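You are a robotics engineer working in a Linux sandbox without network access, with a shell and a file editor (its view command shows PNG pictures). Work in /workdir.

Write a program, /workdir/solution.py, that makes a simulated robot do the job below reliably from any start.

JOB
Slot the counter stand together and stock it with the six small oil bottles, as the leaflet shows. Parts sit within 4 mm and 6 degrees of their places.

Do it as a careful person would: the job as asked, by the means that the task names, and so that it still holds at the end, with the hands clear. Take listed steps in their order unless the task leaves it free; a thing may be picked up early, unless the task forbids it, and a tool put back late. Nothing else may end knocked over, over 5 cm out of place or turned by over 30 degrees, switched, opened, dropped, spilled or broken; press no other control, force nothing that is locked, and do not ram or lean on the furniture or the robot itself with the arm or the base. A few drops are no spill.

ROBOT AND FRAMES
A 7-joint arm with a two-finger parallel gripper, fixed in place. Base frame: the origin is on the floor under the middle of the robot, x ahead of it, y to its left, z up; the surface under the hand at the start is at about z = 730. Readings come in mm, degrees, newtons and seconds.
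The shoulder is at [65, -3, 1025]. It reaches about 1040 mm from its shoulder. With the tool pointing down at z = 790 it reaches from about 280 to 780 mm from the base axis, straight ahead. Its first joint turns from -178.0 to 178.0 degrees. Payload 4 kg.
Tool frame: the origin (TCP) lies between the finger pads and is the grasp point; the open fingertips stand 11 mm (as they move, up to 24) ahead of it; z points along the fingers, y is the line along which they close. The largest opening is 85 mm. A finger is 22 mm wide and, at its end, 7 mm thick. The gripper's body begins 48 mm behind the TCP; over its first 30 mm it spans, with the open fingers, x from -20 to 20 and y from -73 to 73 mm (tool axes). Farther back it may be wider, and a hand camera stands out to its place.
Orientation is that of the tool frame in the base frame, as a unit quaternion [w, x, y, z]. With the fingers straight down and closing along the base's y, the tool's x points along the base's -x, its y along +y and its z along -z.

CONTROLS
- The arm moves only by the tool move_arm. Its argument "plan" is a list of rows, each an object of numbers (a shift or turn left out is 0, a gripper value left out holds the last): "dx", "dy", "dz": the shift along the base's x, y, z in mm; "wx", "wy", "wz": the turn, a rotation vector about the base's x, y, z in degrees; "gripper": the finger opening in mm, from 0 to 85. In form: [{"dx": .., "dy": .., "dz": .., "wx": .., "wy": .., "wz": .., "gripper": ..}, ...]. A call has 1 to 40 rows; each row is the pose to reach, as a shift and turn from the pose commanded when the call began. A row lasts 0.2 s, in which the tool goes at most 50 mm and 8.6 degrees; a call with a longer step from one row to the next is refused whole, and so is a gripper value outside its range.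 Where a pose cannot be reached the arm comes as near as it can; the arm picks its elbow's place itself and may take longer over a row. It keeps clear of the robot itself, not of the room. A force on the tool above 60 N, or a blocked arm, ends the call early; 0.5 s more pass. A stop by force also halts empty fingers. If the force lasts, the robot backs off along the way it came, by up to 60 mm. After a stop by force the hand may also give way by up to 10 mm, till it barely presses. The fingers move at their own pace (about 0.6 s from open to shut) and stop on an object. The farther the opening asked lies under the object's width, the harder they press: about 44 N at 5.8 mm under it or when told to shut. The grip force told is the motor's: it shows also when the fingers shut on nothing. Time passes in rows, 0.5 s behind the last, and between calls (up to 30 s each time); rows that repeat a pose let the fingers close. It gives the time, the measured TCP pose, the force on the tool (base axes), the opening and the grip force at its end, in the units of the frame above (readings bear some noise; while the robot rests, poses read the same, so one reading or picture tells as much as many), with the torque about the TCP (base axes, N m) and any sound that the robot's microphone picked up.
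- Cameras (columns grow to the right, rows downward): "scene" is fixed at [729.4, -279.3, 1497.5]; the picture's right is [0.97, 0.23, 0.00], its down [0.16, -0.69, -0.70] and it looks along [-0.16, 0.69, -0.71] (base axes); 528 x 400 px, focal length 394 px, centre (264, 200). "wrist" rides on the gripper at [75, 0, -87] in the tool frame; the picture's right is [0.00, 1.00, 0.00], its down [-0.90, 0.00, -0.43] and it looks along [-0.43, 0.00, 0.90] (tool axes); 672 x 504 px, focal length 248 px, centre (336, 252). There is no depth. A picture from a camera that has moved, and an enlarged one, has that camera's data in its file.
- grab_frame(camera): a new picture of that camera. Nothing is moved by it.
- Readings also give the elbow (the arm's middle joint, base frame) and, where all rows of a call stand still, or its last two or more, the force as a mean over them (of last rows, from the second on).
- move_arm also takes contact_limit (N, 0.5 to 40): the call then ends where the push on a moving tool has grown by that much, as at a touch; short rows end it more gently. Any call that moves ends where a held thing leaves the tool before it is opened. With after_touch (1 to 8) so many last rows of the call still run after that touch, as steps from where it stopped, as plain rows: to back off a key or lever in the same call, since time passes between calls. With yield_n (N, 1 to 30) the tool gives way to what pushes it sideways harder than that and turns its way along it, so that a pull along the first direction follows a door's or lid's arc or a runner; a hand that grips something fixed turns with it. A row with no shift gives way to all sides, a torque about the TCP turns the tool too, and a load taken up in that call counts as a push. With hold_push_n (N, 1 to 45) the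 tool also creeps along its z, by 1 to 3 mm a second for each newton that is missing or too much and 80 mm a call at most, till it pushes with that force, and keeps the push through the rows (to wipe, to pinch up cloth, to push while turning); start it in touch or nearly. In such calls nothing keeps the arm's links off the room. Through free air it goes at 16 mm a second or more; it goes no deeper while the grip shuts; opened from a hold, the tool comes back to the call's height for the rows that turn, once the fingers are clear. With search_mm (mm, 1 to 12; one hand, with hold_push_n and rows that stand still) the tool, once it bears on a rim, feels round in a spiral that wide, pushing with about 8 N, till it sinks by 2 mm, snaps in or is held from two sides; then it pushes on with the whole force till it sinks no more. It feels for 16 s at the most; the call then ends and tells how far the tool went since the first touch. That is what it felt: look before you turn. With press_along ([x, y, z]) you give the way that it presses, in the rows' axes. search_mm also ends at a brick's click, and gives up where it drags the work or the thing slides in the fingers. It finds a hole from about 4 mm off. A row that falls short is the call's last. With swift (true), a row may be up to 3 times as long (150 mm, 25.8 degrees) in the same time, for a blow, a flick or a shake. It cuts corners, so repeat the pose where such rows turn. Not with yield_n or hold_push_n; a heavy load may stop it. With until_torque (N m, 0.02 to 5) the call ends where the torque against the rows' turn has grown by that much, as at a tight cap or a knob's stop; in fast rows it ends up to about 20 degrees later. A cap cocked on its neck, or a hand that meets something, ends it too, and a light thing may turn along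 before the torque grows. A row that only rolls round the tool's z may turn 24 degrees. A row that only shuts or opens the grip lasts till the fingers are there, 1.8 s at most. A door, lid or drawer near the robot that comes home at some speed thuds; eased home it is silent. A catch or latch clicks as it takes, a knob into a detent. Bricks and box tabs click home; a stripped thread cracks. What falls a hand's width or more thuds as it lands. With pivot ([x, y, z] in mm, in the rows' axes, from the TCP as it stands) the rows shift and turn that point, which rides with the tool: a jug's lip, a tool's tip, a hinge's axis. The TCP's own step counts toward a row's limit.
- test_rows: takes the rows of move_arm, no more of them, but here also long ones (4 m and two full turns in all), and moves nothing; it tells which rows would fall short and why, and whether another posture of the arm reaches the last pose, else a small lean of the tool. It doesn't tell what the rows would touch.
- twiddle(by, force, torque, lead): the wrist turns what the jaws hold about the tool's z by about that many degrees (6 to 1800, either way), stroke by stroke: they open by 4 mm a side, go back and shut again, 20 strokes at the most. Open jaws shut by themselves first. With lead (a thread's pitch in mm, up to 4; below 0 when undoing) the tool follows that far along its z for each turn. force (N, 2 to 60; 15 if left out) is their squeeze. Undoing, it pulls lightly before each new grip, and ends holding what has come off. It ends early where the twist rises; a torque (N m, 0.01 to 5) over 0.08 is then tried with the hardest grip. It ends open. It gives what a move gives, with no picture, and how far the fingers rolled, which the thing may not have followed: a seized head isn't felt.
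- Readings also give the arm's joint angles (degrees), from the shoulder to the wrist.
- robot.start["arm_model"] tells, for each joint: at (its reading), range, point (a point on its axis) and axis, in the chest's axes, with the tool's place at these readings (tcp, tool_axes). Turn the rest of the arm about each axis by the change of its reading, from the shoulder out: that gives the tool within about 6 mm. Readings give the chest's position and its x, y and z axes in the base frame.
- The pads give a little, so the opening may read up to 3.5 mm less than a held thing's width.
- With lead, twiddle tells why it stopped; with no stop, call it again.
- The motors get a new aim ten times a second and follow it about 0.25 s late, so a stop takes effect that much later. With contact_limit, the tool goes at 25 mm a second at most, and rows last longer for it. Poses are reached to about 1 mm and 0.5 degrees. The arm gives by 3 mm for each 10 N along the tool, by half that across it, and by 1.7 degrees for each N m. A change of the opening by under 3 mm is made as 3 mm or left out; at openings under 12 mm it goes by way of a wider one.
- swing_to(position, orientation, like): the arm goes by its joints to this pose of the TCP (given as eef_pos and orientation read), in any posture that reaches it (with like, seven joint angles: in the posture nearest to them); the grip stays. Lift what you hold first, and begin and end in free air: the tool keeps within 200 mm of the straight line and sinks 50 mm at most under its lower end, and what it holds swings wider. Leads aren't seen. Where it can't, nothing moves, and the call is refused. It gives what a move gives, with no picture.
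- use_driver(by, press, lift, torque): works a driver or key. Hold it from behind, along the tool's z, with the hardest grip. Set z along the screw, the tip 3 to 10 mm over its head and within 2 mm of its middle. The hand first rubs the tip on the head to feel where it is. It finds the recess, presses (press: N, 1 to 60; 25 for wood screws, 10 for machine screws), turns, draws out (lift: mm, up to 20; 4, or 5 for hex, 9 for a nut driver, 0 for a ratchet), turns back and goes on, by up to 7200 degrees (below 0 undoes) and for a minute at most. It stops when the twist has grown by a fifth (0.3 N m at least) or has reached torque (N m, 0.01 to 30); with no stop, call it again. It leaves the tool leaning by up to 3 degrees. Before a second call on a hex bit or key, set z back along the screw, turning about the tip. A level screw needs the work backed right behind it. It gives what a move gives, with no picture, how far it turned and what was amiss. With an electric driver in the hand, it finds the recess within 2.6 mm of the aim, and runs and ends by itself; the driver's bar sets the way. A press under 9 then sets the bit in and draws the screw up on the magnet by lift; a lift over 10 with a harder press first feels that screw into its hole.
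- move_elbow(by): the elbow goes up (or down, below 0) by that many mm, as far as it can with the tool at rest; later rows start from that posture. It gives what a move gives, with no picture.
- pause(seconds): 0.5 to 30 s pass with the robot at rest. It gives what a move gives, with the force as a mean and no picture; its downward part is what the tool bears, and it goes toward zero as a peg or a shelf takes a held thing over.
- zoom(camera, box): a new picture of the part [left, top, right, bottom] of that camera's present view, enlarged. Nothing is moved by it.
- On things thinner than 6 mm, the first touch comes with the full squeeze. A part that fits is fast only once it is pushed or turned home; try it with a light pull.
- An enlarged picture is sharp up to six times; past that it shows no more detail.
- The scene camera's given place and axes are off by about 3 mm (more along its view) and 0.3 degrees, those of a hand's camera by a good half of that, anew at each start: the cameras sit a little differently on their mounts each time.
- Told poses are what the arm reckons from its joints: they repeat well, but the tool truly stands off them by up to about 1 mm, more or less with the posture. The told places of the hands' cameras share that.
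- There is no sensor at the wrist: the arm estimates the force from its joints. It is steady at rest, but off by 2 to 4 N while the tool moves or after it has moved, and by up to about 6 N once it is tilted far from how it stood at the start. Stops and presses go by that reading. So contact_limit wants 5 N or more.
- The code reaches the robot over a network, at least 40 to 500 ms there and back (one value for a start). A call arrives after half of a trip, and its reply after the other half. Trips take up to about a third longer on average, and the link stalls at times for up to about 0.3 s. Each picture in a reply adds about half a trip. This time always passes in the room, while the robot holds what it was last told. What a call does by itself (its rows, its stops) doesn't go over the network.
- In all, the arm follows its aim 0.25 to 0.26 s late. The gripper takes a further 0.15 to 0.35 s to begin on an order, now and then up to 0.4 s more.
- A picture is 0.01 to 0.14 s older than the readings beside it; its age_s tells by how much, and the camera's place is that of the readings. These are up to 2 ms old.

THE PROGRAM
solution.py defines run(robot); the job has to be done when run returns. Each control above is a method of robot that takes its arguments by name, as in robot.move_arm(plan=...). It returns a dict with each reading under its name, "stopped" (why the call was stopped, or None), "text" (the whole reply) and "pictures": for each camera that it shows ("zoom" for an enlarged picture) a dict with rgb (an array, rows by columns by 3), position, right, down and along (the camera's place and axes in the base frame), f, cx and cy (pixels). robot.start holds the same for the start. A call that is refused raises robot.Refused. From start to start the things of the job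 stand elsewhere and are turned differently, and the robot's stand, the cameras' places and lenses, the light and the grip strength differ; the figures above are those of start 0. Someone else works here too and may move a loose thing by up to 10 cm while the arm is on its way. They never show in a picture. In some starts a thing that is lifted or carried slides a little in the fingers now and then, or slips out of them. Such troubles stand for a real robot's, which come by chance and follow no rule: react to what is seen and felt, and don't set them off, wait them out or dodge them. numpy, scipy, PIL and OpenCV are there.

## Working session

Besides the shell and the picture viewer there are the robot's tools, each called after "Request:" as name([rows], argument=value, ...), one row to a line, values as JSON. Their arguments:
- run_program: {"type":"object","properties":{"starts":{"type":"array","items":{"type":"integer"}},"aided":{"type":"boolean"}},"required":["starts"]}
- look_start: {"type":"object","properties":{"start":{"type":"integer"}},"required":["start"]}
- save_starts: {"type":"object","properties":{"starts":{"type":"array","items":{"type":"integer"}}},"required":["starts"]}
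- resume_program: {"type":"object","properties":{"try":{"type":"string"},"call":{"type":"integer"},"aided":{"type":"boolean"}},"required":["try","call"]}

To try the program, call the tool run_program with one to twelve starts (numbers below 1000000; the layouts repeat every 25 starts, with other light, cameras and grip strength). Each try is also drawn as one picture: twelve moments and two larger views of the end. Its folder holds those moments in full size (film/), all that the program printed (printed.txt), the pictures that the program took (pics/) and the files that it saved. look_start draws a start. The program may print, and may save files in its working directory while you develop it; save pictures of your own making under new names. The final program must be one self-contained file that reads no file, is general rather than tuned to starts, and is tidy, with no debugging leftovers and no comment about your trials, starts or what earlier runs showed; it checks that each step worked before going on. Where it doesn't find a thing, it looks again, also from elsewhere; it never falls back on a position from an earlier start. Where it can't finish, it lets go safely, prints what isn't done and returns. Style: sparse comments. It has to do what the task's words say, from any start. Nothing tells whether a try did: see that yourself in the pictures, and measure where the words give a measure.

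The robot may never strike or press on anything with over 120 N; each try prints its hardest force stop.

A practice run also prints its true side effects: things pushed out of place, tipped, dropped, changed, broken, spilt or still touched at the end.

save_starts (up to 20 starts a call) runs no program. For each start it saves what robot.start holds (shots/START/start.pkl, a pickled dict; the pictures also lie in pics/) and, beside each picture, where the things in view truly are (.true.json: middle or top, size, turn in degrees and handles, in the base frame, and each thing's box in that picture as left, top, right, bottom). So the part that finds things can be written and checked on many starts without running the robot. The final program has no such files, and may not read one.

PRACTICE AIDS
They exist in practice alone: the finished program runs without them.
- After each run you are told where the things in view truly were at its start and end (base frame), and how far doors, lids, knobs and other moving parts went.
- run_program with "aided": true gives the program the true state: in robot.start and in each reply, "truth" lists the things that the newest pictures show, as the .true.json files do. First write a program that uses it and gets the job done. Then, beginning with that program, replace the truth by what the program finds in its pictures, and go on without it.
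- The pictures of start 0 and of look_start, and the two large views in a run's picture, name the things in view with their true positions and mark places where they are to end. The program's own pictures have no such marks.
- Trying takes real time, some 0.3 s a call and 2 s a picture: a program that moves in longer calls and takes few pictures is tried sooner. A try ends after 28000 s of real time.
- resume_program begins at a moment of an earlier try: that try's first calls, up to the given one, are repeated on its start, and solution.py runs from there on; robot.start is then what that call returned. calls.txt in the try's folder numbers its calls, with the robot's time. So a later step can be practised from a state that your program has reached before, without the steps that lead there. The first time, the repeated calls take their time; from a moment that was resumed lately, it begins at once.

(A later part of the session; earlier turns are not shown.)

```bash
cd /workdir; cat dev/d_arm.py dev/e_plan.py
```

```text
# ---------------------------------------------------------------- arm

SHOULDER = np.array([60., 0., 1025.])
UPPER_ARM, FOREARM, HAND, STRETCH = 421., 314., 309.5, 724.
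MOUNT = frame(75, 0, -87, pitch=-25.5) @ frame(yaw=90)
TABLE, RACKED, OVERHEAD = 730., 742., 965.
GIVE = .65


class Trouble(Exception):
    pass


class Slipped(Trouble):
    pass


def bearing(T):
    return np.degrees(np.arctan2(T[1, 3] - SHOULDER[1], T[0, 3] - SHOULDER[0]))


def station(radius, angle, z, turn=0., lean=0.):
    """A tool pose by its distance and bearing from the shoulder."""
    x, y, _ = SHOULDER + apply(frame(yaw=angle), (radius, 0, 0))
    return tool_at(x, y, z, angle + turn, lean)


def heading(tool):
    return np.degrees(np.arctan2(tool[0, 1], -tool[1, 1]))


def posture(tool):
    """The joint angles at a tool pose, with the elbow up."""
    wrist = apply(tool, (0, 0, -HAND)) - SHOULDER
    d = norm(wrist)
    upper, lower = (np.degrees(np.arccos(np.clip((a * a + d * d - b * b) / (2 * a * d), -1, 1)))
                    for a, b in ((UPPER_ARM, FOREARM), (FOREARM, UPPER_ARM)))
    first, sink = np.degrees(np.arctan2(wrist[1], wrist[0])), np.degrees(np.arccos(wrist[2] / d))
    hand = inv(frame(yaw=first, pitch=sink + lower)) @ tool
    fifth, sixth = np.degrees(np.arctan2(hand[1, 2], hand[0, 2])), np.degrees(np.arccos(np.clip(hand[2, 2], -1, 1)))
    seventh = wrap(180 - yaw_of(inv(frame(yaw=fifth, pitch=sixth)) @ hand))
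    return np.array([first, sink - upper, 0, upper + lower, -fifth, sixth, seventh])


def tool_of(joints):
    return (frame(*SHOULDER, yaw=joints[0], pitch=joints[1]) @ frame(z=UPPER_ARM, pitch=joints[3])
            @ frame(z=FOREARM, yaw=-joints[4], pitch=joints[5]) @ frame(z=HAND, yaw=180 - joints[6]))


def slack(tool):
    """About how many mm the arm has to spare at a tool pose; below 0 where it cannot take it."""
    d, (fifth, sixth, seventh) = norm(apply(tool, (0, 0, -HAND)) - SHOULDER), np.abs(posture(tool)[4:])
    if sixth < 12:
        fifth, seventh = 0, abs(roll(tool))
    return min(STRETCH - d, d - 262, 4 * min(155 - fifth, 113 - sixth, 158 - seventh))


def twisted(tool):
    """Whether the wrist is so far round at a pose that the shortest turn may run it into its stops."""
    fifth, sixth, _ = np.abs(posture(within_reach(tool))[4:])
    return fifth > 60 and sixth > 12 or abs(roll(tool)) > 140


def within_reach(tool):
    """The pose, drawn toward the robot as far as the arm's length asks."""
    wrist = apply(tool, (0, 0, -HAND)) - SHOULDER
    over = 1 - np.sqrt(max((STRETCH + 2) ** 2 - wrist[2] ** 2, 0)) / norm(wrist[:2])
    return shifted(tool, *(-max(over, 0) * wrist[:2]))


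def roll(tool):
    return wrap(heading(tool) - bearing(tool))


def path(start, goal, step, turn=7.):
    """Poses from one tool pose to another, turning the way that the last joint has room for."""
    swing = roll(goal) - roll(start) + wrap(bearing(goal) - bearing(start))
    tilt = untwist(inv(start) @ frame(yaw=-swing) @ goal)[3:]
    shift = goal[:3, 3] - start[:3, 3]
    n = int(max(norm(shift) / step, (abs(swing) + norm(tilt)) / turn)) + 1
    poses = []
    for t in np.linspace(0, 1, n + 1)[1:]:
        T = frame(yaw=t * swing) @ start @ twist(np.r_[0, 0, 0, t * tilt])
        T[:3, 3] = start[:3, 3] + t * shift
        poses.append(T)
    return poses


def arc(start, goal, step):
    """Poses along a straight line that turn as the joints do when these go evenly, clear of their stops."""
    a, b = posture(within_reach(start)), posture(within_reach(goal))
    shift = goal[:3, 3] - start[:3, 3]
    n = int(max(norm(shift) / step, (np.abs(b - a).sum() + 50) / 6)) + 1
    poses = []
    for t in np.linspace(0, 1, n + 1)[1:-1]:
        joints = a + t * (b - a)
        joints[5] += max(0, 55 - joints[5]) * min(1, abs(b - a)[4] / 120) * np.sin(np.pi * t)
        poses.append(tool_of(joints))
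        poses[-1][:3, 3] = start[:3, 3] + t * shift
    return poses + [goal]


class Arm:
    """Moves the tool. Its pose is kept in step with the told pose of the wrist camera."""

    def __init__(self, robot):
        self.robot, self.offset = robot, np.zeros(3)
        self.note(robot.start)
        self.aim = self.pose

    def note(self, reply):
        w, x, y, z = reply['orientation']
        self.pose = frame(*(reply['eef_pos'] + self.offset))
        self.pose[:3, :3] = Rotation.from_quat([x, y, z, w]).as_matrix()
        self.width, self.joints = reply['gripper_width'], reply['joint angles']
        self.force, self.resting = np.array(reply['force']), False
        self.reply = reply  #dbg
        return reply.get('stopped')

    def rest(self):
        if not self.resting:
            self.note(self.robot.pause(seconds=.5))
            self.resting = True

    def adopt(self, pose):
        change = pose[:3, 3] - self.pose[:3, 3]
        self.offset, self.aim, self.pose = self.offset + change, shifted(self.aim, *change), pose

    def follow(self, poses, **options):
        """Run through the poses; tells why the arm stopped early, if it did."""
        while poses:
            rows = [np.r_[T[:3, 3] - self.aim[:3, 3], untwist(T @ inv(self.aim))[3:]] for T in poses[:40]]
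            rows = list(itertools.takewhile(lambda row: norm(row[3:]) < 150, rows))
            plan = [dict(zip(('dx', 'dy', 'dz', 'wx', 'wy', 'wz'), map(float, row))) for row in rows]
            stopped = self.note(self.robot.move_arm(plan=plan, **options))
            self.aim, poses = poses[len(rows) - 1], poses[len(rows):]
            miss = untwist(inv(self.aim) @ self.pose)
            log('      miss', self.pose[:3, 3] - self.aim[:3, 3], untwist(self.pose @ inv(self.aim))[3:], 'F', self.force, self.reply['torque'], 'j', self.joints, stopped or '')  #dbg
            if stopped:
                self.aim = self.pose
                if 'left the tool' in stopped:
                    raise Slipped('a part slipped out of the fingers')
                return stopped
            if norm(miss[:3]) > 9 or norm(miss[3:]) > 4:
                return 'it fell short'
            if not options:
                self.aim = self.aim @ twist(.15 * miss)

    def run(self, poses):
        stopped = self.follow([within_reach(T) for T in poses])
        if stopped:
            raise Trouble(f'the arm was stopped: {stopped}')

    def go(self, goal, step=30.):
        self.run(path(self.aim, goal, step))

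    def feel(self, goal, step, limit=8.):
        """Move till the goal or a touch; tells whether there was a touch."""
        return bool(self.follow(path(self.aim, goal, step, step), contact_limit=limit))

    def press_to(self, goal, limit):
        """Like feel, and then on sideways by what friction and give have left of the way."""
        aim = goal
        for _ in range(4):
            if self.feel(aim, 1.5, limit) or norm((goal - self.pose)[:2, 3]) < .5:
                return
            aim = shifted(aim, *(.7 * (goal - self.pose)[:2, 3]))

    def swing(self, goal, like):
        """Go by the joints, into the posture that is nearest to `like`."""
        x, y, z, w = Rotation.from_matrix(goal[:3, :3]).as_quat().tolist()
        stopped = self.note(self.robot.swing_to(position=(goal[:3, 3] - self.offset).tolist(),
                                                orientation=[w, x, y, z], like=like.tolist()))
        self.aim = self.pose
        log('swing', self.joints, like.round(), untwist(inv(goal) @ self.pose), stopped or '')  #dbg
        if stopped:
            raise Trouble(f'the arm was stopped: {stopped}')

    def fingers(self, opening):
        stopped = self.note(self.robot.move_arm(plan=[{'gripper': float(opening)}]))
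        log('      fingers', opening, self.width, stopped or '')  #dbg


# ---------------------------------------------------------------- the plan

class Seat:
    """A part's place in the stand (x along the shelves, y to the back), and the heights where it enters a gap."""

    def __init__(self, shape, x, y, z, entries, yaw=0., dodge=0.):
        self.shape, self.entries, self.dodge = shape, entries, dodge
        self.depth, self.ledge = max(entries), min(entries)
        self.pose = frame(x, y, FOOT_HEIGHT - TAB + z, yaw)

    def way_down(self, z, bottom, radius):
        """Offsets along a narrow helix, which is slow at the entries, so that no edge sticks on a rim."""
        offsets = []
        while z > bottom:
            z = max(bottom, z - (.2 if any(-5.5 < z - entry < 2 for entry in self.entries) else 1.))
            angle, r = len(offsets) * np.pi / 4, radius * min(1., (z - bottom) / 1.5)
            offsets.append((r * np.cos(angle), r * np.sin(angle), z))
        return offsets


FORK = (26, 14, 12)
STEPS = [*(Seat(PANEL, x, 0, 0, (TAB,), yaw=90) for x in (-SPAN, SPAN)),
         Seat(BRACE, 0, 39, 29, (45, 27, 18)),
         Seat(SHELF, 0, -39, 26, (38, 6), dodge=8), Seat(SHELF, 0, 39, 68, (38, 6), dodge=8),
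         Seat(GREEN_RAIL, 0, 0, 86, FORK), Seat(YELLOW_RAIL, 0, -78, 44, FORK),
         *(Seat(GREEN_BOTTLE, x, 39, 74, (6,)) for x in POCKETS),
         *(Seat(YELLOW_BOTTLE, x, -39, 32, (6,)) for x in POCKETS),
         Seat(SIGN, 0, 78, 181, FORK)]
LEFT, RIGHT = PANELS = STEPS[:2]
KIT = (PANEL, *BOARDS, SHELF, GREEN_BOTTLE, YELLOW_BOTTLE)
RACK_SLOTS = {PANEL: 42., BRACE: 0., SIGN: 0., GREEN_RAIL: -42., YELLOW_RAIL: -42.}


def hold(x, tips, lean, width):
    """The tool over x, leaning toward +x, with the lowest corner of its fingers at the height `tips`."""
    a = np.radians(lean)
    return tool_at(x, 0, tips + fingertip(width) * np.cos(a) + 11 * abs(np.sin(a)), 0, lean)


class Grip:
    """A way to hold a part: the tool's pose and its way off in the part's frame, and how little it is liked.

    Only a firm grip is true enough for a seat; the others serve to set a fallen part upright.
    """

    def __init__(self, cost, tool, width, opening, away, firm=False):
        self.cost, self.tool, self.firm = cost, tool, firm
        self.width, self.opening, self.away = width, opening, np.array(away, float)

    def rolled(self):
        return Grip(self.cost + .5, self.tool @ frame(yaw=180), self.width, self.opening, self.away)


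def flat_grips(x, z, half, sides, width, leans):
    """Grips on the edges of a part that lies on a face, with the fingertips just over the table."""
    ways = []
    for face, side, lean in itertools.product((1, -1), sides, leans):
        table, a = twist((x, face * half, z, face * 90, 0, 0)) @ frame(yaw=side), np.radians(lean)
        tool = table @ hold((11 * np.cos(a) - fingertip(width) * np.sin(a)) * (lean > 0), .5, lean, width)
        ways.append(Grip(2 + abs(lean - 30) / 15 + abs(x) / 80, tool, width, width + 20, (0, -face * 45, 0)))
    return ways


@functools.lru_cache(None)
def grips(shape):
    """The ways to hold a part, best first."""
    top = shape.high[2]
    if shape is PANEL:
        ways = [Grip(abs(lean - 26) / 8, hold(2, 55, lean, 9), 9, 30, (0, 0, 70), True) for lean in (26, 34)]
        for x, z in ((0, 97), (78, 110), (78, 160)):
            ways += flat_grips(x, z, 4.5, (90, 270), 22, (0, 22, 30, 38))
    elif shape is SHELF:
        ways = [Grip(abs(lean - 6) / 6 + abs(x) / 15, hold(x, 2, lean, 54), 54, 70, (0, 0, 50), not x)
                for lean in (-6, 0, 6) for x in (0, -60, 60)]
    elif shape.rounds:
        ways = [Grip(abs(lean - 15) / 10, hold(-16 * np.sin(np.radians(lean)), 100, lean, 2 * CAP), 2 * CAP, 42,
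                     (0, 0, 35) if lean < 50 else (-42, 0, 0), lean < 50)
                for lean in (5, 15, 25, 33, 40, 46, 55, 65, 78, 90)]
    else:
        ways = [Grip(abs(lean - 16) / 8 + (25 - cover) / 6 + abs(x) / 10,
                     hold(x - .25 * lean, max(6, top - cover), lean, 6), 6, 22, (0, 0, top + 10), lean < 30)
                for lean in (16, 24, 35, 45, 54) for cover in (25, 18, 13) for x in (0, -25, 25, -50, 50)]
        for x in (0, -55, 55):
            ways += flat_grips(x, top / 2, 3, (0, 180), top, (0, 22, 30, 38))[:8]
    ways += [grip.rolled() for grip in ways if not grip.firm]
    ways = [grip for grip in ways if grip.firm or gap(body(grip.opening), grip.tool, shape, np.eye(4)) > 2]
    return sorted(ways, key=lambda grip: grip.cost)


POST_GRIPS = [Grip(abs(lean - 25) / 10, hold(78 - 16 * np.sin(np.radians(lean)), 188, lean, 9), 9, 30, (0, 0, 40), True)
              for lean in (15, 25, 35, 45)]


def turns(shape):
    """Turns about the upright that leave a part looking the same."""
    return [frame(yaw=yaw) for yaw in range(0, 360, 15 if shape.rounds else 360 if shape is PANEL else 180)]


def nearest_turn(shape, place, pose):
    return max(turns(shape), key=lambda turn: np.sum((place @ turn)[:3, :3] * pose[:3, :3]))


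def workable(base, margin):
    """Whether the arm reaches every seat of a stand at this pose."""
    def spare(seat, turn):
        tool = base @ seat.pose @ turn @ grips(seat.shape)[0].tool
        return min(slack(tool), slack(shifted(tool, z=seat.depth + 14)))
    return all(max(spare(seat, turn) for turn in turns(seat.shape)) > margin for seat in STEPS if not seat.shape.rounds)


def strain(pose, grip, rise):
    """How badly it suits the arm to hold a part at a pose, and to come there from above."""
    tool, hand = pose @ grip.tool, body(grip.opening).wire
    if np.any(apply(tool, hand)[:, 2] < TABLE + np.where(hand[:, 2] < -40, 5, .5)):
        return np.inf
    spare = min(slack(tool), slack(shifted(tool, z=rise)))
    above = (within_reach(shifted(tool, z=z)) for z in (50, 100, 160) if tool[2, 3] + z < 1000)
    if spare <= 0 or any(slack(T) < -5 for T in above):
        return np.inf
    return max(0, 20 - spare) / 10 + abs(roll(tool)) / 120 + twisted(tool)


def room(pose, grip, things):
    """The least gap, up to 12 mm, that the open hand leaves to things on its way to a part at a pose."""
    tool, away, least = pose @ grip.tool, pose[:3, :3] @ grip.away, 12.
    near = [t for t in things if norm(t.middle()[:2] - apply(tool, (0, 0, -100))[:2]) < 350]
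    for shift, thing in itertools.product((0 * away, .2 * away, .5 * away, away, away + (0, 0, 45)), near):
        if least > 1:
            least = gap(body(grip.opening), within_reach(shifted(tool, *shift)), thing.shape, thing.pose, least)
    return least


def headroom(points, things, floor, margin):
    """How far points have to rise to pass over a height and these things."""
    rise = floor - points[:, 2].min()
    for thing in things:
        longest = thing.pose[:3, np.argmax(norm(thing.pose[:2, :3], axis=0) * (thing.shape.high - thing.shape.low))]
        flat = frame(*thing.pose[:2, 3], 0, np.degrees(np.arctan2(longest[1], longest[0])))
        p = apply(inv(flat), points)
        for box in thing.shape.boxes:
            c = apply(inv(flat) @ thing.pose, corners(box))
            over = np.all((p[:, :2] > c[:, :2].min(0) - 16) & (p[:, :2] < c[:, :2].max(0) + 16), axis=1)
            if over.any():
                rise = max(rise, c[:, 2].max() + margin - p[over, 2].min())
    return rise


def on_floor(shape, pose, floor):
    return shifted(pose, z=floor - apply(pose, np.vstack([shape.wire, shape.points]))[:, 2].min())


def settled(thing):
    """The part laid exactly level on the table or in a rack, if it nearly lies so."""
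    shape, pose, middle = thing.shape, thing.pose, thing.middle()
    if shape.rounds:
        pose = pose @ frame(yaw=np.degrees(np.arctan2(-pose[2, 1], -pose[2, 0])))
    axis = pose[:3, np.abs(pose[2, :3]).argmax()]
    level = twist(np.r_[middle, np.degrees(np.cross(axis * np.sign(axis[2]), (0, 0, 1)))]) @ frame(*-middle) @ pose
    for floor in (TABLE, RACKED):
        rest = on_floor(shape, level, floor)
        if norm(apply(rest, shape.wire) - apply(pose, shape.wire), axis=1).max() < 3.5:
            return Thing(shape, rest)
    return Thing(shape, pose)
```

```bash
cd /workdir; cat dev/f_site.py
```

```text
# ---------------------------------------------------------------- the workplace

class Site:
    """What is known of the table and the stand, and the looks and moves that find it out."""

    def __init__(self, robot):
        self.robot, self.arm = robot, Arm(robot)
        self.wide = robot.start['pictures']['wrist']
        self.wood = table_tint(self.wide['rgb'])
        self.lens = np.eye(4)
        self.base = self.ground = self.load = None
        self.loose, self.racks, self.placed = [], [], {}

    def built(self, but=None):
        return [Thing(seat.shape, self.base @ pose) for seat, pose in self.placed.items() if seat is not but]

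    def surroundings(self, but=None):
        stand = [] if self.base is None else [Thing(FOOT, self.base)] + self.built(but)
        return [thing for thing in self.loose + self.racks if thing is not but] + stand

    def screens(self, but=None):
        """What may hide a part from the camera."""
        return [t for t in self.surroundings(but) if t.shape not in (FOOT, RACK)]

    def carried(self):
        return Thing(self.load.shape, self.arm.pose @ self.load.pose)

    def target(self, seat):
        """A seat's pose in the stand, following the parts that bear it as they really stand."""
        x, y, z = seat.pose[:3, 3]
        if seat.shape.rounds:
            bearers = [(s, (x, y, z)) for s in self.placed if s.shape is SHELF and s.pose[1, 3] == y]
        else:
            bearers = [(s, (s.pose[0, 3], y, z + 15)) for s in PANELS if s in self.placed]
        if seat.shape is PANEL or not bearers:
            return seat.pose
        moves = np.array([apply(self.placed[s] @ inv(s.pose), p) - p for s, p in bearers])
        skew = np.degrees((moves[-1, 1] - moves[0, 1]) / (2 * SPAN))
        return shifted(seat.pose, *moves.mean(0)[:2]) @ frame(yaw=skew)

    def deviation(self, seat, pose):
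        """How far a part at a pose is off a seat: a shift and a turn in the seat's axes."""
        place = self.base @ self.target(seat)
        return untwist(inv(place) @ pose @ inv(nearest_turn(seat.shape, place, pose)))

    def lean(self, panel):
        """How many degrees a panel leans to the right."""
        return np.degrees(self.placed[panel][0, 2])

    def seated(self, seat):
        """Whether a part sits in its place; for the sign, the stand must be upright too."""
        if seat not in self.placed:
            return False
        off = np.abs(self.deviation(seat, self.base @ self.placed[seat]))
        shift, tilt = (3.8, 4.) if seat.shape.rounds else (3., 3.) if seat.shape is PANEL else (3.4, 2.)
        upright = seat.shape is not SIGN or abs(self.placed[seat][0, 3]) < 2.2
        return off[:3].max() < shift and off[4] < tilt and (off[3] < 5.5 or seat.shape is PANEL) and upright

    def lodged(self, seat, pose):
        """Whether a part stands in the gap that leads to its seat."""
        off = self.deviation(seat, pose)
        return abs(off[0]) < 13 and abs(off[1]) < 5 and -5 < off[2] < seat.depth - 2 and norm(off[3:5]) < 10

    def travel(self, goal):
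        """Up, across and down: with an empty hand above everything, with a part no higher than need be."""
        arm, points = self.arm, body(round(self.arm.width)).wire
        if self.load:
            points = np.vstack([points, self.load.points()])
        things, floor = self.surroundings(), TABLE + 32 if self.load else OVERHEAD
        line = [arm.aim] + (arc if twisted(arm.aim) or twisted(goal) else path)(arm.aim, goal, 25)
        rises = ndimage.maximum_filter1d([headroom(apply(T, points), things, floor, 22) for T in line], 3)
        z = np.array([T[2, 3] for T in line]) + rises
        z = np.minimum(np.maximum.accumulate(z), np.maximum.accumulate(z[::-1])[::-1])
        z[0], z[-1] = max(z[0], arm.aim[2, 3]), max(z[-1], goal[2, 3])
        k = np.arange(len(z))
        z = (z - 25. * np.abs(k - k[:, None])).max(1)
        line = [shifted(T, z=height - T[2, 3]) for T, height in zip(line, z)]
        log('  arc', round(min(slack(within_reach(T)) for T in line)), posture(goal).round()) if twisted(arm.aim) or twisted(goal) else 0  #dbg
        near = shifted(goal, z=min(90., line[-1][2, 3] - goal[2, 3]))
        arm.run(path(arm.aim, line[0], 25) + line[1:] + path(line[-1], near, 25))
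        if near[2, 3] > goal[2, 3] + .1 and arm.feel(goal, 15, 12):
            raise Trouble('something is in the way')

    def straighten(self):
        """Rise, and take the posture with the elbow up."""
        arm = self.arm
        arm.follow([within_reach(T) for T in path(arm.aim, shifted(arm.aim, z=max(0., 1090 - arm.aim[2, 3])), 30)])
        if arm.pose[2, 3] < 1000:
            raise Trouble('the hand cannot rise')
        arm.fingers(30)
        goal = station(480, bearing(arm.aim), 1090)
        arm.swing(goal, posture(goal))

    def picture(self, around=None):
        """A wrist picture, enlarged around some points if these are given."""
        self.arm.rest()
        if around is None:
            picture = self.robot.grab_frame(camera='wrist')['pictures']['wrist']
        else:
            size = np.array(self.wide['rgb'].shape[1::-1])
            q = apply(inv(self.arm.pose @ MOUNT @ self.lens), around)
            pixels = q[:, :2] / np.maximum(q[:, 2:], 1) * self.wide['f'] + (self.wide['cx'], self.wide['cy'])
            low, high = (pixels.min(0) - 14).clip(0, size), (pixels.max(0) + 14).clip(0, size)
            span = np.ceil(np.clip(((high - low) / size).max(), .25, 1) * 168) / 168 * size
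            corner = np.round((low + high - span) / 2).clip(0, size - span)
            box = [int(round(v)) for v in (*corner, *(corner + span))]
            picture = self.robot.zoom(camera='wrist', box=box)['pictures']['zoom']
        view = View(picture, self.wood)
        self.arm.adopt(view.told @ inv(MOUNT))
        view.pose = view.told @ self.lens
        view.hand = [Thing(body(round(self.arm.width), False), self.arm.pose)]
        keep(self, view)  #dbg
        return view

    def tour(self, stations, around=None):
        views = []
        for pose in stations:
            self.travel(within_reach(pose))
            views.append(self.picture(around))
        return views

    def close_up(self, thing):
        """Enlarged pictures of a part that is between the fingers."""
        shape, camera = thing.shape, self.arm.pose @ MOUNT
        points = apply(thing.pose, shape.points)
        seen = apply(inv(camera), points)
        rows = seen[:, 1] / seen[:, 2]
        shown = (seen[:, 2] > 0) & (rows > -1) & (rows < .3)
        shown &= ~hidden(points, camera[:3, 3], thing.pose, shape.boxes, -1.3)
        if shown.sum() < 2:
            return [self.picture()]
        middle = (rows[shown].min() + rows[shown].max()) / 2
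        halves = [shown] if shape.rounds else [shown & (rows < middle), shown & (rows >= middle)]
        return [self.picture(points[half]) for half in halves]

    def detect(self, views, shape, z, around, count, earlier=()):
        """Up to `count` of a part that stands at height z or where it did before, and some doubtful ones."""
        search = Search(views, shape, self.screens())
        guesses = [t.pose for t in earlier if t.pose[2, 2] > .9999] + search.guesses(z, around, 600, count + 5)
        weighed = [search.weigh(guess, (10, 10, 0, 0, 0, 0 if shape.rounds else 4)) for guess in guesses]
        taken, found, doubtful = [t for t in self.surroundings() if t.shape is not RACK], [], []
        for merit, thing in sorted(weighed, key=lambda w: -w[0]):
            if merit > .8 and not any(map(thing.overlaps, taken + found + doubtful)):
                log('  found' if len(found) < count and merit > 1.2 else '    weak', shape.name, round(merit, 2), thing.pose[:3, 3], round(yaw_of(thing.pose)), off(self, shape, thing.pose))  #dbg
                (found if len(found) < count and merit > 1.2 else doubtful).append(thing)
        return found, doubtful

    def examine(self, guess):
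        """Look at a spot from several sides; gives the part that lies there in whatever pose, or None."""
        shape, spot = guess.shape, guess.middle()
        radius, angle = norm(spot[:2] - SHOULDER[:2]), bearing(frame(*spot))
        stations = [station(max(radius + out, 380), angle + np.degrees(aside / radius), 1035, lean=lean)
                    for out, aside, lean in ((-40, -150, 20), (-170, 0, 25), (-40, 150, 20), (40, 0, 5))]
        views = self.tour(stations, np.vstack([guess.points(), spot + ring(shape.radii.max() + 15, 0, 8)]))
        search = Search(views, shape, self.surroundings() if shape is SHELF else self.screens())
        flip = twist(np.r_[shape.middle, 180, 0, 0]) @ frame(*-shape.middle)
        poses = [t.pose for t in [guess] + Hull(search, spot, 180, 3).guesses(2)]
        spread = np.r_[7, 7, 7, np.minimum(np.degrees(7 / shape.radii), 12) * (1, 1, not shape.rounds)]
        weighed = [search.weigh(pose @ turn, spread) for pose in poses for turn in (np.eye(4), flip)]
        merit, thing = max(weighed, key=lambda w: w[0])
        log('  examined', shape.name, np.array([w[0] for w in weighed]), thing.middle(), thing.pose[2, :3], off(self, shape, thing.pose))  #dbg
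        for v in views: mark(v, shape, thing.pose, search.others)  #dbg
        if merit > 1 and not any(thing.overlaps(t) for t in self.screens() if t.shape is shape):
            return settled(thing)

    def calibrate(self):
        """Find how the camera really sits on the hand, from views of the foot."""
        radius, angle = min(norm(self.base[:2, 3] - SHOULDER[:2]), 620), bearing(self.base)
        views = self.tour([station(radius + lean, angle, 1005, turn, lean)
                           for turn, lean in ((135, 0), (45, 0), (0, 25), (-45, 0), (-135, 0))],
                          Thing(FOOT, self.base).points())
        start, x = fit(views, FOOT, self.base, (10, 10, 0, 0, 0, 3))[0], np.zeros(9)

        def foot(x):
            return start @ frame(x[6], x[7], 0, x[8])

        def misses(x):
            return np.concatenate([(e.offsets(foot(x), e.view.told @ twist(x[:6])) - offset) * merit
                                   for e, offset, merit in found] + [x[:6] * (.3, .3, .3, 3, 3, 3)])

        for gate in (6, 4, 2, 1, .8):
            sets = [Edges(view, FOOT, foot(x), gate) for view in views]
            found = [(e, *e.match(foot(x), gate)) for e in sets if e.count]
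            x = least_squares(misses, x, loss='soft_l1', f_scale=.5).x
            for view in views:
                view.pose = view.told @ twist(x[:6])
        support = fit(views, FOOT, foot(x), (1, 1, 0, 0, 0, .3))[1]
        log('lens', x, support)  #dbg
        if support > .55:
            self.lens, self.base = twist(x[:6]), foot(x)
        return support > .55

    def find_foot(self):
        scene = self.robot.start['pictures']['scene']
        eye, along = np.array(scene['position']), np.array(scene['along'])
        angle = bearing(frame(*(eye + along * (TABLE - eye[2]) / along[2])))
        for shift in (0, -40, 40, 0):
            self.base = None
            views = self.tour([station(560, angle + shift + a, 1090, lean=15) for a in (20, -20)])
            self.wood = table_tint(np.vstack([view.rgb for view in views]))
            found, doubtful = self.detect(views, FOOT, TABLE, station(560, angle + shift, 0)[:2, 3], 1)
            for foot in (found + doubtful)[:1]:
                self.base = foot.pose
                if self.calibrate():
                    if abs(wrap(yaw_of(self.base) + 90 - bearing(self.base))) > 90:
                        self.base = self.base @ frame(yaw=180)
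                    return
        raise Trouble('the foot was not found')

    def find_stand(self, views):
        """Search for a stand that has been moved."""
        before = self.base
        for self.base in Search(views, FOOT, []).guesses(TABLE, before[:2, 3], 200, 6):
            if abs(wrap(yaw_of(self.base) - yaw_of(before))) > 90:
                self.base = self.base @ frame(yaw=180)
            if self.sight_foot(views, 12):
                return
        self.base = before
        raise Trouble('the stand was not found again')

    def missing(self, shape):
        return sum(s.shape is shape and s not in self.placed for s in STEPS) - sum(t.shape is shape for t in self.loose)

    def take_stock(self):
        """Find the stand again, and all the parts that are not yet in it."""
        angle, views, earlier, doubtful = bearing(self.base), [], list(self.loose), []
        for fan in ([(560, -34, 15), (700, -20, 32), (560, 0, 15), (700, 20, 32), (560, 34, 15)],
                    [(620, 50, 25), (420, 22, 10), (420, -22, 10), (620, -50, 25)]):
            views += self.tour([station(r, angle + a, 1090, lean=lean) for r, a, lean in fan])
            if not self.sight_foot(views, 8):
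                self.find_stand(views)
            for shape in KIT:
                self.loose = [t for t in self.loose if t.shape is not shape]
                if self.missing(shape):
                    found, weak = self.detect(views, shape, RACKED if shape in RACK_SLOTS else TABLE, self.base[:2, 3],
                                              self.missing(shape), [t for t in earlier if t.shape is shape])
                    self.loose, doubtful = self.loose + found, weak[:1] + doubtful
            if not any(map(self.missing, KIT)):
                break
        for thing in self.loose:
            self.note_rack(thing)
        for shape in filter(self.missing, KIT):
            log('hunt', shape.name)  #dbg
            search = Search(views, shape, self.surroundings() if shape is SHELF else self.screens())
            guesses = Hull(search, self.base[:2, 3], 520, 6).guesses(3)
            for guess in guesses + [t for t in earlier[::-1] + doubtful if t.shape is shape]:
                if self.missing(shape) and not any(guess.overlaps(t) for t in self.screens() if t.shape is shape):
                    self.loose += filter(None, [self.examine(guess)])
        if self.ground is None:
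            points = np.vstack([t.points() for t in self.surroundings()])[:, :2]
            self.ground = cv2.convexHull(points.astype(np.float32))[:, 0]

    def note_rack(self, thing):
        """Place a rack by a part that stands in it; its y points toward the foot."""
        if thing.shape not in RACK_SLOTS or abs(thing.pose[2, 3] - RACKED) > .01:
            return
        pose = thing.pose @ frame(yaw=0 if (inv(thing.pose) @ self.base)[1, 3] > 0 else 180)
        rack = Thing(RACK, pose @ frame(0, -RACK_SLOTS[thing.shape], TABLE - RACKED))
        apart = [norm(rack.middle() - other.middle()) for other in self.racks]
        if min(apart, default=np.inf) < 6:
            self.racks[np.argmin(apart)] = rack
        elif min(apart, default=np.inf) > 170 and len(self.racks) < 2:
            self.racks.append(rack)

    def sight(self, thing, views, spread):
        """Correct a loose part's place and heading from pictures; tells whether they show it."""
        shape = thing.shape
        turn = 0 if shape.rounds and thing.pose[2, 2] > .9 else spread / 2.5
        level = inv(thing.pose) @ frame(*thing.middle(), yaw_of(thing.pose))
        pose, support = fit(views, shape, thing.pose, (spread, spread, 0, 0, 0, turn), self.screens(thing), level)
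        log('  sight', untwist(inv(thing.pose @ level) @ pose @ level), round(support, 2), off(self, shape, pose))  #dbg
        for v in views: mark(v, shape, pose, self.screens(thing))  #dbg
        if support > .6:
            thing.pose = pose
        return support > .6

    def sight_foot(self, views, spread):
        base, support = fit(views, FOOT, self.base, (spread, spread, 0, 0, 0, spread / 3), self.screens())
        log('  foot', untwist(inv(self.base) @ base), round(support, 2))  #dbg
        if support > .5:
            self.base = base
        return support > .5

    def sight_stand(self):
        """Correct the stand's pose from a look past the hand."""
        whole = Shape.joined([(FOOT, np.eye(4))] + [(s.shape, T) for s, T in self.placed.items() if not s.shape.rounds])
        view = self.picture()
        screens = [t for t in self.screens() if t.shape.rounds] + ([self.carried()] if self.load else [])
        base, support = fit([view], whole, self.base, (5, 5, 0, 0, 0, 1.5), screens)
        log('  stand', untwist(inv(self.base) @ base), round(support, 2))  #dbg
        mark(view, whole, base, screens)  #dbg
        if support < .5:
            raise Trouble('the stand is not where it was')
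        self.base = base

    def sight_held(self, firm):
        """See where the part sits in the fingers; tells whether it is seen there."""
        shape = self.load.shape
        views = self.close_up(self.carried())
        part, pads = self.carried().pose, inv(self.load.pose) @ frame(z=12)
        spread = 9, 1.5, 9, 2, 8, 2
        if firm:
            pads = frame(*pads[:3, 3])
            spread = ((0, 1.5, 9, 0, 0, 1) if shape in BOARDS else (.3, 1.5, 9, 1, 3, 0) if shape.rounds else
                      (2, 1.5, 9, 1, 6, 1))
        pose, support = fit(views, shape, part, spread, pivot=pads)
        log('  in hand', untwist(inv(part @ pads) @ pose @ pads), round(support, 2), off(self, shape, pose))  #dbg
        for v in views: mark(v, shape, pose)  #dbg
        if support > .5:
            self.load.pose = inv(self.arm.pose) @ pose
        return support > .5

    def inspect(self, sides=(0,)):
        """Look at the stand from the front and measure where its parts sit; gives the seats that look empty."""
        stations = []
        for x in sides:
            options = [self.base @ tool_at(x, -back, z, 90, lean)
                       for back, z, lean in ((160, 290, 38), (110, 310, 28), (50, 340, 18), (20, 340, 8))]
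            stations.append(max(options, key=lambda tool: min(slack(tool), 10)))
        views = self.tour(stations, np.vstack([t.points() for t in [Thing(FOOT, self.base)] + self.built()]))
        if not self.sight_foot(views, 6) and not self.sight_foot(views, 20):
            raise Trouble('the stand is not where it was')
        empty = []
        for seat in filter(self.placed.__contains__, STEPS):
            shape = seat.shape
            spread = ((1, 1.5, 5, 6, 1.5, .5) if shape is PANEL else (2, 1.5, 6, 2, 2, .5) if shape is SHELF else
                      (2, 2, 6, 3, 3, 0) if shape.rounds else (3, 1, 8, 1.5, 3, .3))
            guesses = [self.target(seat)]
            if norm(self.deviation(seat, self.base @ self.placed[seat])[:3]) > 2:
                guesses.append(self.placed[seat])
            pose, support = max((fit(views, shape, self.base @ guess, spread, self.screens(seat), frame(z=6))
                                 for guess in guesses), key=lambda result: result[1])
            log('  sits', shape.name, untwist(inv(self.base @ seat.pose) @ pose), round(support, 2), off(self, shape, pose))  #dbg
            mark(views[0], shape, pose, self.screens(seat))  #dbg
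            if support > .4:
                self.placed[seat] = inv(self.base) @ pose
            else:
                empty.append(seat)
        return empty
```

```bash
cd /workdir; cat dev/g_job.py
```

```text
# ---------------------------------------------------------------- seating a part

class Descent:
    """Brings the held part down into its seat. The joints are snug, so a part stays where it is let go."""

    def __init__(self, site, seat, place):
        self.site, self.arm, self.seat = site, site.arm, seat
        self.target = site.target(seat)
        self.turn = nearest_turn(seat.shape, site.base @ self.target, place)

    def tool(self, x=0., y=0., z=0., pitch=0.):
        return self.site.base @ self.target @ frame(x, y, z, 0, pitch) @ self.turn @ inv(self.site.load.pose)

    def place(self):
        """The part's pose in the stand."""
        return inv(self.site.base) @ self.site.carried().pose @ inv(self.turn)

    def offset(self):
        return (inv(self.target) @ self.place())[:3, 3]

    def sight(self):
        if not self.site.sight_held(True):
            raise Trouble(f'the {self.seat.shape.name} is not seen in the fingers')

    def ease(self, top, bottom, radius, aside, pitch):
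        arm, seat = self.arm, self.seat
        limit, lag = (8, 3.5) if seat.shape is PANEL or seat.shape.rounds else (12, 5.5)
        poses = [self.tool(aside + x, y, z, pitch * np.clip((z - seat.ledge + 4) / 2.5, 0, 1))
                 for x, y, z in seat.way_down(top, bottom, radius)]
        for k in range(0, len(poses), 20):
            stopped = arm.follow(poses[k:k + 20], contact_limit=limit)
            log('    eased', radius, self.offset(), 'lag', round(arm.pose[2, 3] - arm.aim[2, 3], 1), arm.force, bool(stopped))  #dbg
            if stopped or arm.pose[2, 3] > arm.aim[2, 3] + lag:
                return

    def lower(self, bottom, enough, aside=0., pitch=0.):
        """Down toward a height, again in other circles after a catch; tells whether it got low enough."""
        seat, arm = self.seat, self.arm
        for radius in (1.4, 2., 1.4, 2.6, 1.4, 3.2):
            top = min(self.offset()[2], seat.depth) + 3
            arm.feel(self.tool(aside, 0, top, pitch), 3)
            self.ease(top, bottom, radius, aside, pitch)
            if self.offset()[2] < enough:
                return True
            arm.follow([shifted(arm.pose, z=.5)])
            log('  CAUGHT', seat.shape.name, self.offset())  #dbg
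            self.sight()
            if self.offset()[2] < enough:
                return True
        return False

    def push(self):
        shape = self.seat.shape
        self.arm.feel(self.tool(z=-12), 1.5, 6 if shape.rounds else 10 if shape is PANEL else 15)
        log('  pushed', self.site.deviation(self.seat, self.site.carried().pose), self.arm.force, self.arm.reply['torque'])  #dbg
        if self.offset()[2] < -6:
            raise Trouble(f'the {shape.name} has missed its seat')

    def sweep(self):
        """Bring the brace down aslant, which draws both loose panels to their stops and so under its notches."""
        arm, ledge = self.arm, self.seat.ledge
        self.target = shifted(self.target, -self.target[0, 3])
        if not self.lower(ledge + 14, ledge + 19, 7):
            return
        for x, z, limit in ((-3.4, ledge + .5, 14), (-3.4, ledge - 3, 14), (-6.3, ledge - 2.5, 14), (-1.5, ledge - 4, 14),
                            (-1.5, -5, 18)):
            stopped = arm.feel(self.tool(x, 0, z), .7, limit)
            log('    swept', self.offset(), arm.force, stopped)  #dbg
        arm.press_to(self.tool(.5, 0, self.offset()[2] - 5), 25)
        log('    centred', self.offset(), arm.force)  #dbg

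    def run(self, lodged, go):
        """Seat the part; gives the pose in the stand that it was brought to."""
        seat, arm, board = self.seat, self.arm, self.seat.shape in BOARDS
        if not lodged:
            self.site.travel(self.tool(y=-seat.dodge, z=seat.depth + 20))
            self.sight()
            self.site.sight_stand()
        ends = apply(inv(self.target) @ self.place(), [(-SPAN, 0, 0), (SPAN, 0, 0)])[:, 2]
        log('  ends', ends) if lodged else 0  #dbg
        if board and ends.max() < seat.ledge - 2.5:
            self.push()
        else:
            if lodged and board:
                arm.feel(self.tool(self.offset()[0], 0, seat.depth - 6), 1.5, 20)
            if seat.shape is BRACE:
                self.sweep()
            elif self.lower(0, seat.ledge - 3 if board else 4, pitch=board * lodged * (-1) ** go):
                self.push()
        if self.offset()[2] > seat.depth - 4:
            raise Trouble(f'the {seat.shape.name} does not go in')
        if seat.shape is SIGN and self.offset()[2] < 4:
            self.site.overdraw = np.clip(self.site.overdraw - .8 * lodged * self.target[0, 3], -7, 7)
            arm.press_to(self.tool(self.site.overdraw - self.target[0, 3], 0, -6), 25)
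            log('  squared', self.place()[:3, 3] - seat.pose[:3, 3], arm.force)  #dbg
        return self.place()


# ---------------------------------------------------------------- the job

PATIENCE = 12


class Job(Site):
    """Picks, carries and seats the parts, and sets right what goes amiss."""

    def __init__(self, robot):
        super().__init__(robot)
        self.grip = self.origin = None
        self.overdraw = 0.
        self.tries, self.failed = collections.Counter(), collections.Counter()
        self.chance = np.random.default_rng(0)

    def trespass(self, tool):
        """How far the wrist comes, low down, over ground beyond the kit, where unknown things may stand."""
        known = cv2.convexHull(np.vstack([self.ground, SHOULDER[:2]]).astype(np.float32))
        low = [p for p in apply(tool, [(0, 0, -100), (0, 0, -200), (0, 0, -300)]) if p[2] < OVERHEAD + 60]
        return max([0.] + [30 - cv2.pointPolygonTest(known, tuple(map(float, p[:2])), True) for p in low])

    def best_pose(self, poses, grip, rise, things):
        """Of some poses of a part, the one that suits a grip best, with its cost."""
        costs = [strain(pose, grip, rise) + self.trespass(pose @ grip.tool) / 40 for pose in poses]
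        best = np.inf, None
        for k in np.argsort(costs)[:24]:
            if costs[k] >= best[0]:
                break
            free = room(poses[k], grip, things)
            if free > 1.2 and costs[k] + (12 - free) / 5 < best[0]:
                best = costs[k] + (12 - free) / 5, poses[k]
        return best

    def plan(self, thing, ways, places, rise, others):
        """The grip, the part's pose and the place that go best together, or None."""
        least, best = np.inf, None
        for grip in ways:
            cost = grip.cost + 1.5 * self.failed[grip]
            if cost < least:
                taking, pose = self.best_pose([thing.pose @ turn for turn in turns(thing.shape)], grip, 25, others)
                if cost + taking < least:
                    setting, place = self.best_pose(places, grip, rise, others) if places else (0, pose)
                    if cost + taking + setting < least:
                        least, best = cost + taking + setting, (grip, pose, place)
        log('  plan', round(least, 1)) if best else 0  #dbg
        return best

    def free_places(self, thing, rolls):
        """Poses on clear ground among the kit at which a part may be set down, rolled about its x."""
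        def cells(points):
            return np.round((points[:, :2] - self.base[:2, 3]) / 5 + 200).astype(np.int32).clip(0, 399)
        shape, rated = thing.shape, []
        clear = cv2.fillConvexPoly(np.zeros((400, 400), np.uint8), cells(self.ground), 1)
        for other in self.surroundings(thing):
            cv2.fillConvexPoly(clear, cv2.convexHull(cells(other.points())), 0)
        clear = 5 * ndimage.distance_transform_edt(clear).T
        for spot in self.chance.permutation(np.argwhere(clear > 20))[:2000]:
            pose = frame(*(self.base[:2, 3] + 5 * (spot - 200)), 0, self.chance.uniform(0, 360))
            pose = pose @ twist((0, 0, 0, self.chance.choice(rolls), 0, 0)) @ frame(*-shape.middle)
            least = clear[tuple(cells(apply(pose, shape.wire)).T)].min()
            if least > 15:
                rated.append((norm(pose[:2, 3] - thing.pose[:2, 3]) / 20 - min(least, 40), pose))
        return [on_floor(shape, pose, TABLE) for _, pose in sorted(rated, key=lambda r: r[0])[:150]]

    def end_places(self, thing):
        """Poses of a board on end in a rack's wide slot, its top edge toward the robot."""
        places, shape = [], thing.shape
        for rack, bar, turn in itertools.product(self.racks, (-35, 35), turns(shape)):
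            slot = rack.pose @ frame(bar, RACK_SLOTS[PANEL], RACKED - TABLE)
            slot = slot @ frame(yaw=0 if (inv(slot) @ frame(*SHOULDER))[0, 3] > 0 else 180)
            place = slot @ frame(-shape.middle[2], 0, BOARD_END, pitch=90) @ turn
            if all(gap(shape, place, other.shape, other.pose) > 12 for other in self.screens(thing)):
                places.append(place)
        return places

    def choose(self, thing, seat):
        """The next stage for a part, with its plan: its seat if it stands upright, else a step toward that."""
        shape = thing.shape
        ways, firm = grips(shape), [grip for grip in grips(shape) if grip.firm]

        def stages():
            if self.lodged(seat, thing.pose):
                yield 'lodged', firm, None, 0
            elif thing.pose[2, 2] > .85:
                yield 'seat', firm, [self.base @ seat.pose @ turn for turn in turns(shape)], seat.depth + 14
            if self.racks and shape in BOARDS and abs(thing.pose[2, 1]) > .7:
                yield 'end', ways, self.end_places(thing), 25
            yield 'aside', ways, self.free_places(thing, (0,)), 25
            if shape is not SHELF:
                yield 'aside', ways, self.free_places(thing, (-90, 90)), 25

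        for stage, options, places, rise in stages():
            best = (places or stage == 'lodged') and self.plan(thing, options, places, rise, self.surroundings(thing))
            if best:
                return stage, *best
        raise Trouble(f'there is no way to hold the {shape.name}')

    def draw_near(self):
        """Pull the foot toward the robot by its far edge, if the back of the stand would be out of reach."""
        arm = self.arm
        for _ in range(3):
            if workable(self.base, 3):
                return
            options = []
            for (side, half), drift in itertools.product(((90, 95), (270, 95), (0, 125), (180, 125)), (0, -.2, .2)):
                rim = self.base @ frame(yaw=side) @ frame(half)
                for length in range(10, 200, 8):
                    pull = rim[:3, :3] @ (-length, drift * length, 0)
                    if workable(shifted(self.base, *pull), 8):
                        free = min((gap(FOOT, shifted(self.base, *(pull * t)), thing.shape, thing.pose, 10.)
                                    for thing in self.loose + self.racks for t in (.3, .6, 1)), default=10.)
                        options.append((length + 20 * abs(drift) + 5 * (10 - free) + 999 * (free < 2), rim, pull))
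                        break
            if not options:
                raise Trouble('the stand is out of reach')
            cost, rim, pull = min(options, key=lambda option: option[0])
            log('pull', cost, pull)  #dbg
            tool = max((rim @ tool_at(24, 0, 21, 0, lean) for lean in (20, 28, 36, 44)), key=lambda T: min(slack(T), 15))
            arm.fingers(85)
            self.travel(shifted(tool, z=50))
            if self.sight_foot([self.picture()], 6) and not arm.feel(tool, 5):
                arm.feel(shifted(tool, *(pull - 14 * rim[:3, 0])), 5, 25)
                arm.go(shifted(arm.aim, *(10 * rim[:3, 0])), 5)
                self.base = shifted(self.base, *pull)
            self.inspect()

    def holding(self):
        return -4.5 < self.arm.width - self.grip.width < 2.5

    def pick(self, thing, grip):
        shape, arm = thing.shape, self.arm

        def tool(back=0.):
            return thing.pose @ frame(*(grip.away * back)) @ grip.tool

        log('pick', shape.name, grip.tool[:3, 3], 'lean', round(np.degrees(np.arccos(-tool()[2, 2]))), 'firm' * grip.firm, posture(tool()).round())  #dbg
        arm.fingers(grip.opening)
        self.travel(within_reach(tool(1)))
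        if not self.sight(thing, [self.picture(thing.points())], 8):
            raise Trouble(f'the {shape.name} is not where it was')
        arm.go(tool(.88))
        self.grip = grip
        arm.feel(tool(), 4, 6)
        if norm((arm.pose - tool())[:3, 3]) < 3.5 and self.sight(thing, self.close_up(thing), 3):
            if norm(untwist(inv(tool()) @ arm.pose)) > 1.5:
                arm.feel(tool(), 2)
            arm.fingers(0)
            log('  width', arm.width, arm.force, arm.reply['grasp_force'])  #dbg
            if self.holding():
                self.note_rack(thing)
                self.loose.remove(thing)
                self.load = Thing(shape, inv(arm.pose) @ thing.pose)
                return
        self.failed[grip] += 1
        self.release()
        raise Trouble(f'the {shape.name} was not gripped')

    def lift(self):
        """Draw the part up along the fingers' pads."""
        arm = self.arm
        up = (0, 0, 1) - arm.aim[2, 1] * arm.aim[:3, 1]
        if arm.feel(shifted(arm.aim, *(24 * up / norm(up))), 5, 15):
            raise Trouble(f'the {self.load.shape.name} is caught')

    def release(self):
        arm, grip = self.arm, self.grip
        arm.fingers(grip.opening)
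        self.load = None
        away = (arm.aim @ inv(grip.tool))[:3, :3] @ grip.away
        arm.go(shifted(arm.aim, *(away * (36 / norm(away) if grip.firm else 1.2))), 9)

    def set_down(self, place):
        """Lower the held part onto a place, feeling for a slot there; tells whether it came all the way down."""
        arm = self.arm
        self.travel(shifted(place, z=36) @ inv(self.load.pose))
        self.sight_held(self.grip.firm)
        for aside in (0, 1, -1, 2, -2, 3.5, -3.5):
            tool = place @ frame(y=aside) @ inv(self.load.pose)
            arm.feel(shifted(tool, z=16), 3)
            arm.feel(shifted(tool, z=-10), 1.5, 6)
            log('  set down', aside, arm.pose[:3, 3] - tool[:3, 3], arm.force)  #dbg
            if arm.pose[2, 3] < tool[2, 3] + 6:
                return True
            arm.go(shifted(arm.aim, z=5))
        return False

    def lean_over(self):
        """Tip a board that stands on end away from the hand, so that it comes to rest on its slot's rim."""
        arm, board = self.arm, self.carried()
        normal = board.pose[:3, 1] * np.sign(board.pose[:3, 1] @ arm.pose[:3, 2])
        pivot = board.middle() - (0, 0, BOARD_END - 6)

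        def tipped(angle):
            return twist(np.r_[pivot, angle * np.cross((0, 0, 1), normal)]) @ frame(*-pivot)

        arm.follow([shifted(tipped(angle), z=.6) @ arm.pose for angle in range(2, 17, 2)], contact_limit=8)
        return Thing(board.shape, tipped(21) @ board.pose)

    def put_back(self):
        """Set the held part down where it came from, or where it is if it was not lifted."""
        arm, place = self.arm, self.origin
        if place is None or arm.feel(shifted(arm.aim, z=30), 5, 15) or not self.set_down(place):
            arm.feel(shifted(arm.aim, z=-60), 2.5, 6)
        thing = self.carried()
        self.release()
        return thing

    def review(self, seats, sides=(0,)):
        """Measure the stand, and count parts as loose that are not in the gaps of their seats; tells if none is."""
        empty, well = self.inspect(sides), True
        log('  lean', [round(float(self.lean(s)), 1) for s in PANELS if s in self.placed], built_truth(self))  #dbg
        for seat in seats:
            pose = self.base @ self.placed[seat]
            if seat in empty or not self.lodged(seat, pose):
                log('  AMISS', seat.shape.name, seat in empty, self.deviation(seat, pose))  #dbg
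                del self.placed[seat]
                self.loose.append(Thing(seat.shape, pose))
                well = False
        return well

    def movable(self):
        """The parts in the stand that no later part holds down."""
        placed = [seat for seat in STEPS if seat in self.placed]
        return [seat for seat in placed if seat in STEPS[5:] or seat is placed[-1]]

    def pending(self):
        """The first seat that is empty, or whose part does not sit right and can still be seen to."""
        return next((seat for seat in STEPS if seat not in self.placed
                     or seat in self.movable() and not self.seated(seat) and self.tries[seat] < 7), None)

    def askew(self, seat):
        """Whether the panels should be set upright before a part goes into this seat."""
        if seat in (*PANELS, None) or STEPS[-1] in self.placed or self.tries[seat, 'plumb'] > 2:
            return False
        left, right = self.lean(LEFT), self.lean(RIGHT)
        if seat.shape is BRACE and (seat not in self.placed or self.placed[seat][2, 3] > seat.pose[2, 3] + seat.ledge - 3):
            return False
        if seat.shape is SIGN:
            return abs(left - right) > .45 or abs(left) > 1.5
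        return not seat.shape.rounds and (abs(left - right) > 1 or abs(left) > 1.5)

    def plumb(self, panel, shifts):
        """Take a panel by the top of its tall post and draw that to these distances from upright."""
        arm, thing = self.arm, Thing(PANEL, self.base @ self.placed[panel])
        best = self.plan(thing, POST_GRIPS, None, 0, self.surroundings(panel))
        if not best:
            return
        grip = self.grip = best[0]
        tool = thing.pose @ grip.tool
        self.travel(shifted(tool, z=40))
        self.sight_stand()
        if not arm.feel(self.base @ self.placed[panel] @ grip.tool, 5, 6):
            arm.fingers(0)
            for x in shifts if self.holding() else ():
                arm.press_to(self.base @ shifted(panel.pose, x, 0, -4) @ grip.tool, 20)
                log('  plumbed', x, (inv(self.base) @ arm.pose @ inv(grip.tool))[:3, 3] - panel.pose[:3, 3], arm.force)  #dbg
                self.placed[panel] = panel.pose
        self.release()

    def square_up(self):
        """Set both panels upright. A left one that leans in comes out only when the right one pushes it."""
        left = self.lean(LEFT)
        self.straighten()
        pushing = left > .7 and STEPS[2] in self.placed
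        if pushing or abs(self.lean(RIGHT)) > .2:
            self.plumb(RIGHT, (-min(7 + 3.4 * left, 14), 0) if pushing else (0,))
            self.inspect()
        if abs(self.lean(LEFT)) > .2:
            self.plumb(LEFT, (0,))

    def advance(self, seat):
        """Take a part for this seat one stage on."""
        def distance(thing):
            whim = 60 * max(self.tries[seat] - 4, 0) * self.chance.random()
            return norm(thing.middle() - near) + whim - 999 * self.lodged(seat, thing.pose)

        near = next((t.middle() for t in self.loose if seat is LEFT and t.shape is BRACE),
                    apply(self.base @ seat.pose, seat.shape.middle))
        if seat in self.placed:
            self.loose.append(Thing(seat.shape, self.base @ self.placed.pop(seat)))
        thing = min((t for t in self.loose if t.shape is seat.shape), key=distance, default=None)
        if not thing:
            raise Trouble(f'the {seat.shape.name} was not found')
        stage, grip, thing.pose, place = self.choose(thing, seat)
        log('stage', stage, seat.shape.name, self.tries[seat])  #dbg
        self.straighten()
        self.origin = None
        self.pick(thing, grip)
        if stage != 'lodged':
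            self.lift()
            self.origin = thing.pose
        if stage in ('seat', 'lodged'):
            self.placed[seat] = Descent(self, seat, place).run(stage == 'lodged', self.tries[seat])
            self.release()
            if not self.review([seat]):
                raise Trouble(f'the {seat.shape.name} is not in its place')
            return
        if not self.set_down(place):
            raise Trouble(f'the {seat.shape.name} could not be set down')
        thing = self.lean_over() if stage == 'end' else settled(self.carried())
        self.release()
        self.loose.append(thing)
        if stage == 'end':
            self.look_again(thing)

    def look_again(self, thing):
        self.straighten()
        self.travel(station(480, bearing(thing.pose), 1090))
        self.loose.remove(thing)
        self.loose += filter(None, [self.examine(thing)])

    def let_go(self):
        """Empty the hand and take it out of the way; notes where a part that it held may be."""
        if self.load:
            thing = self.carried()
            try:
                self.arm.rest()
                if self.holding():
                    thing = self.put_back()
            finally:
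                self.load = None
                self.loose.append(thing)
            tell(self)  #dbg
        self.straighten()

    def work(self):
        """Go through the steps till a last look finds all well; gives what went amiss last otherwise."""
        self.straighten()
        self.find_foot()
        self.take_stock()
        amiss, sure = None, True
        while max(self.tries.values(), default=0) < PATIENCE:
            seat = self.pending()
            try:
                if not sure:
                    self.tries[seat, 'look'] += 1
                    self.let_go()
                    self.take_stock()
                    sure = self.review(self.movable(), (-90, 0, 90))
                elif self.askew(seat):
                    self.tries[seat, 'plumb'] += 1
                    self.square_up()
                    sure = self.review(self.movable())
                elif seat:
                    self.tries[seat] += 1
                    self.draw_near()
                    self.advance(seat)
                else:
                    sure = self.review(self.movable(), (-90, 0, 90))
                    if not self.pending():
                        return None
            except (Trouble, self.robot.Refused) as trouble:
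                log('TROUBLE', trouble, self.load and (self.load.shape.name, self.carried().middle()))  #dbg
                amiss, sure = trouble, False
        return amiss or 'a part does not stay in its place'


def run(robot):
    robot = Spy(robot)  #dbg
    job = Job(robot)
    try:
        amiss = job.work()
        if amiss:
            print('Stopped:', amiss)
            job.let_go()
    except (Trouble, robot.Refused) as trouble:
        print('Stopped:', trouble)
    finally:  #dbg
        dump(job)  #dbg
    for name, count in collections.Counter(seat.shape.name for seat in STEPS if not job.seated(seat)).items():
        print(f'Not done: {count} x {name} not in place')
```

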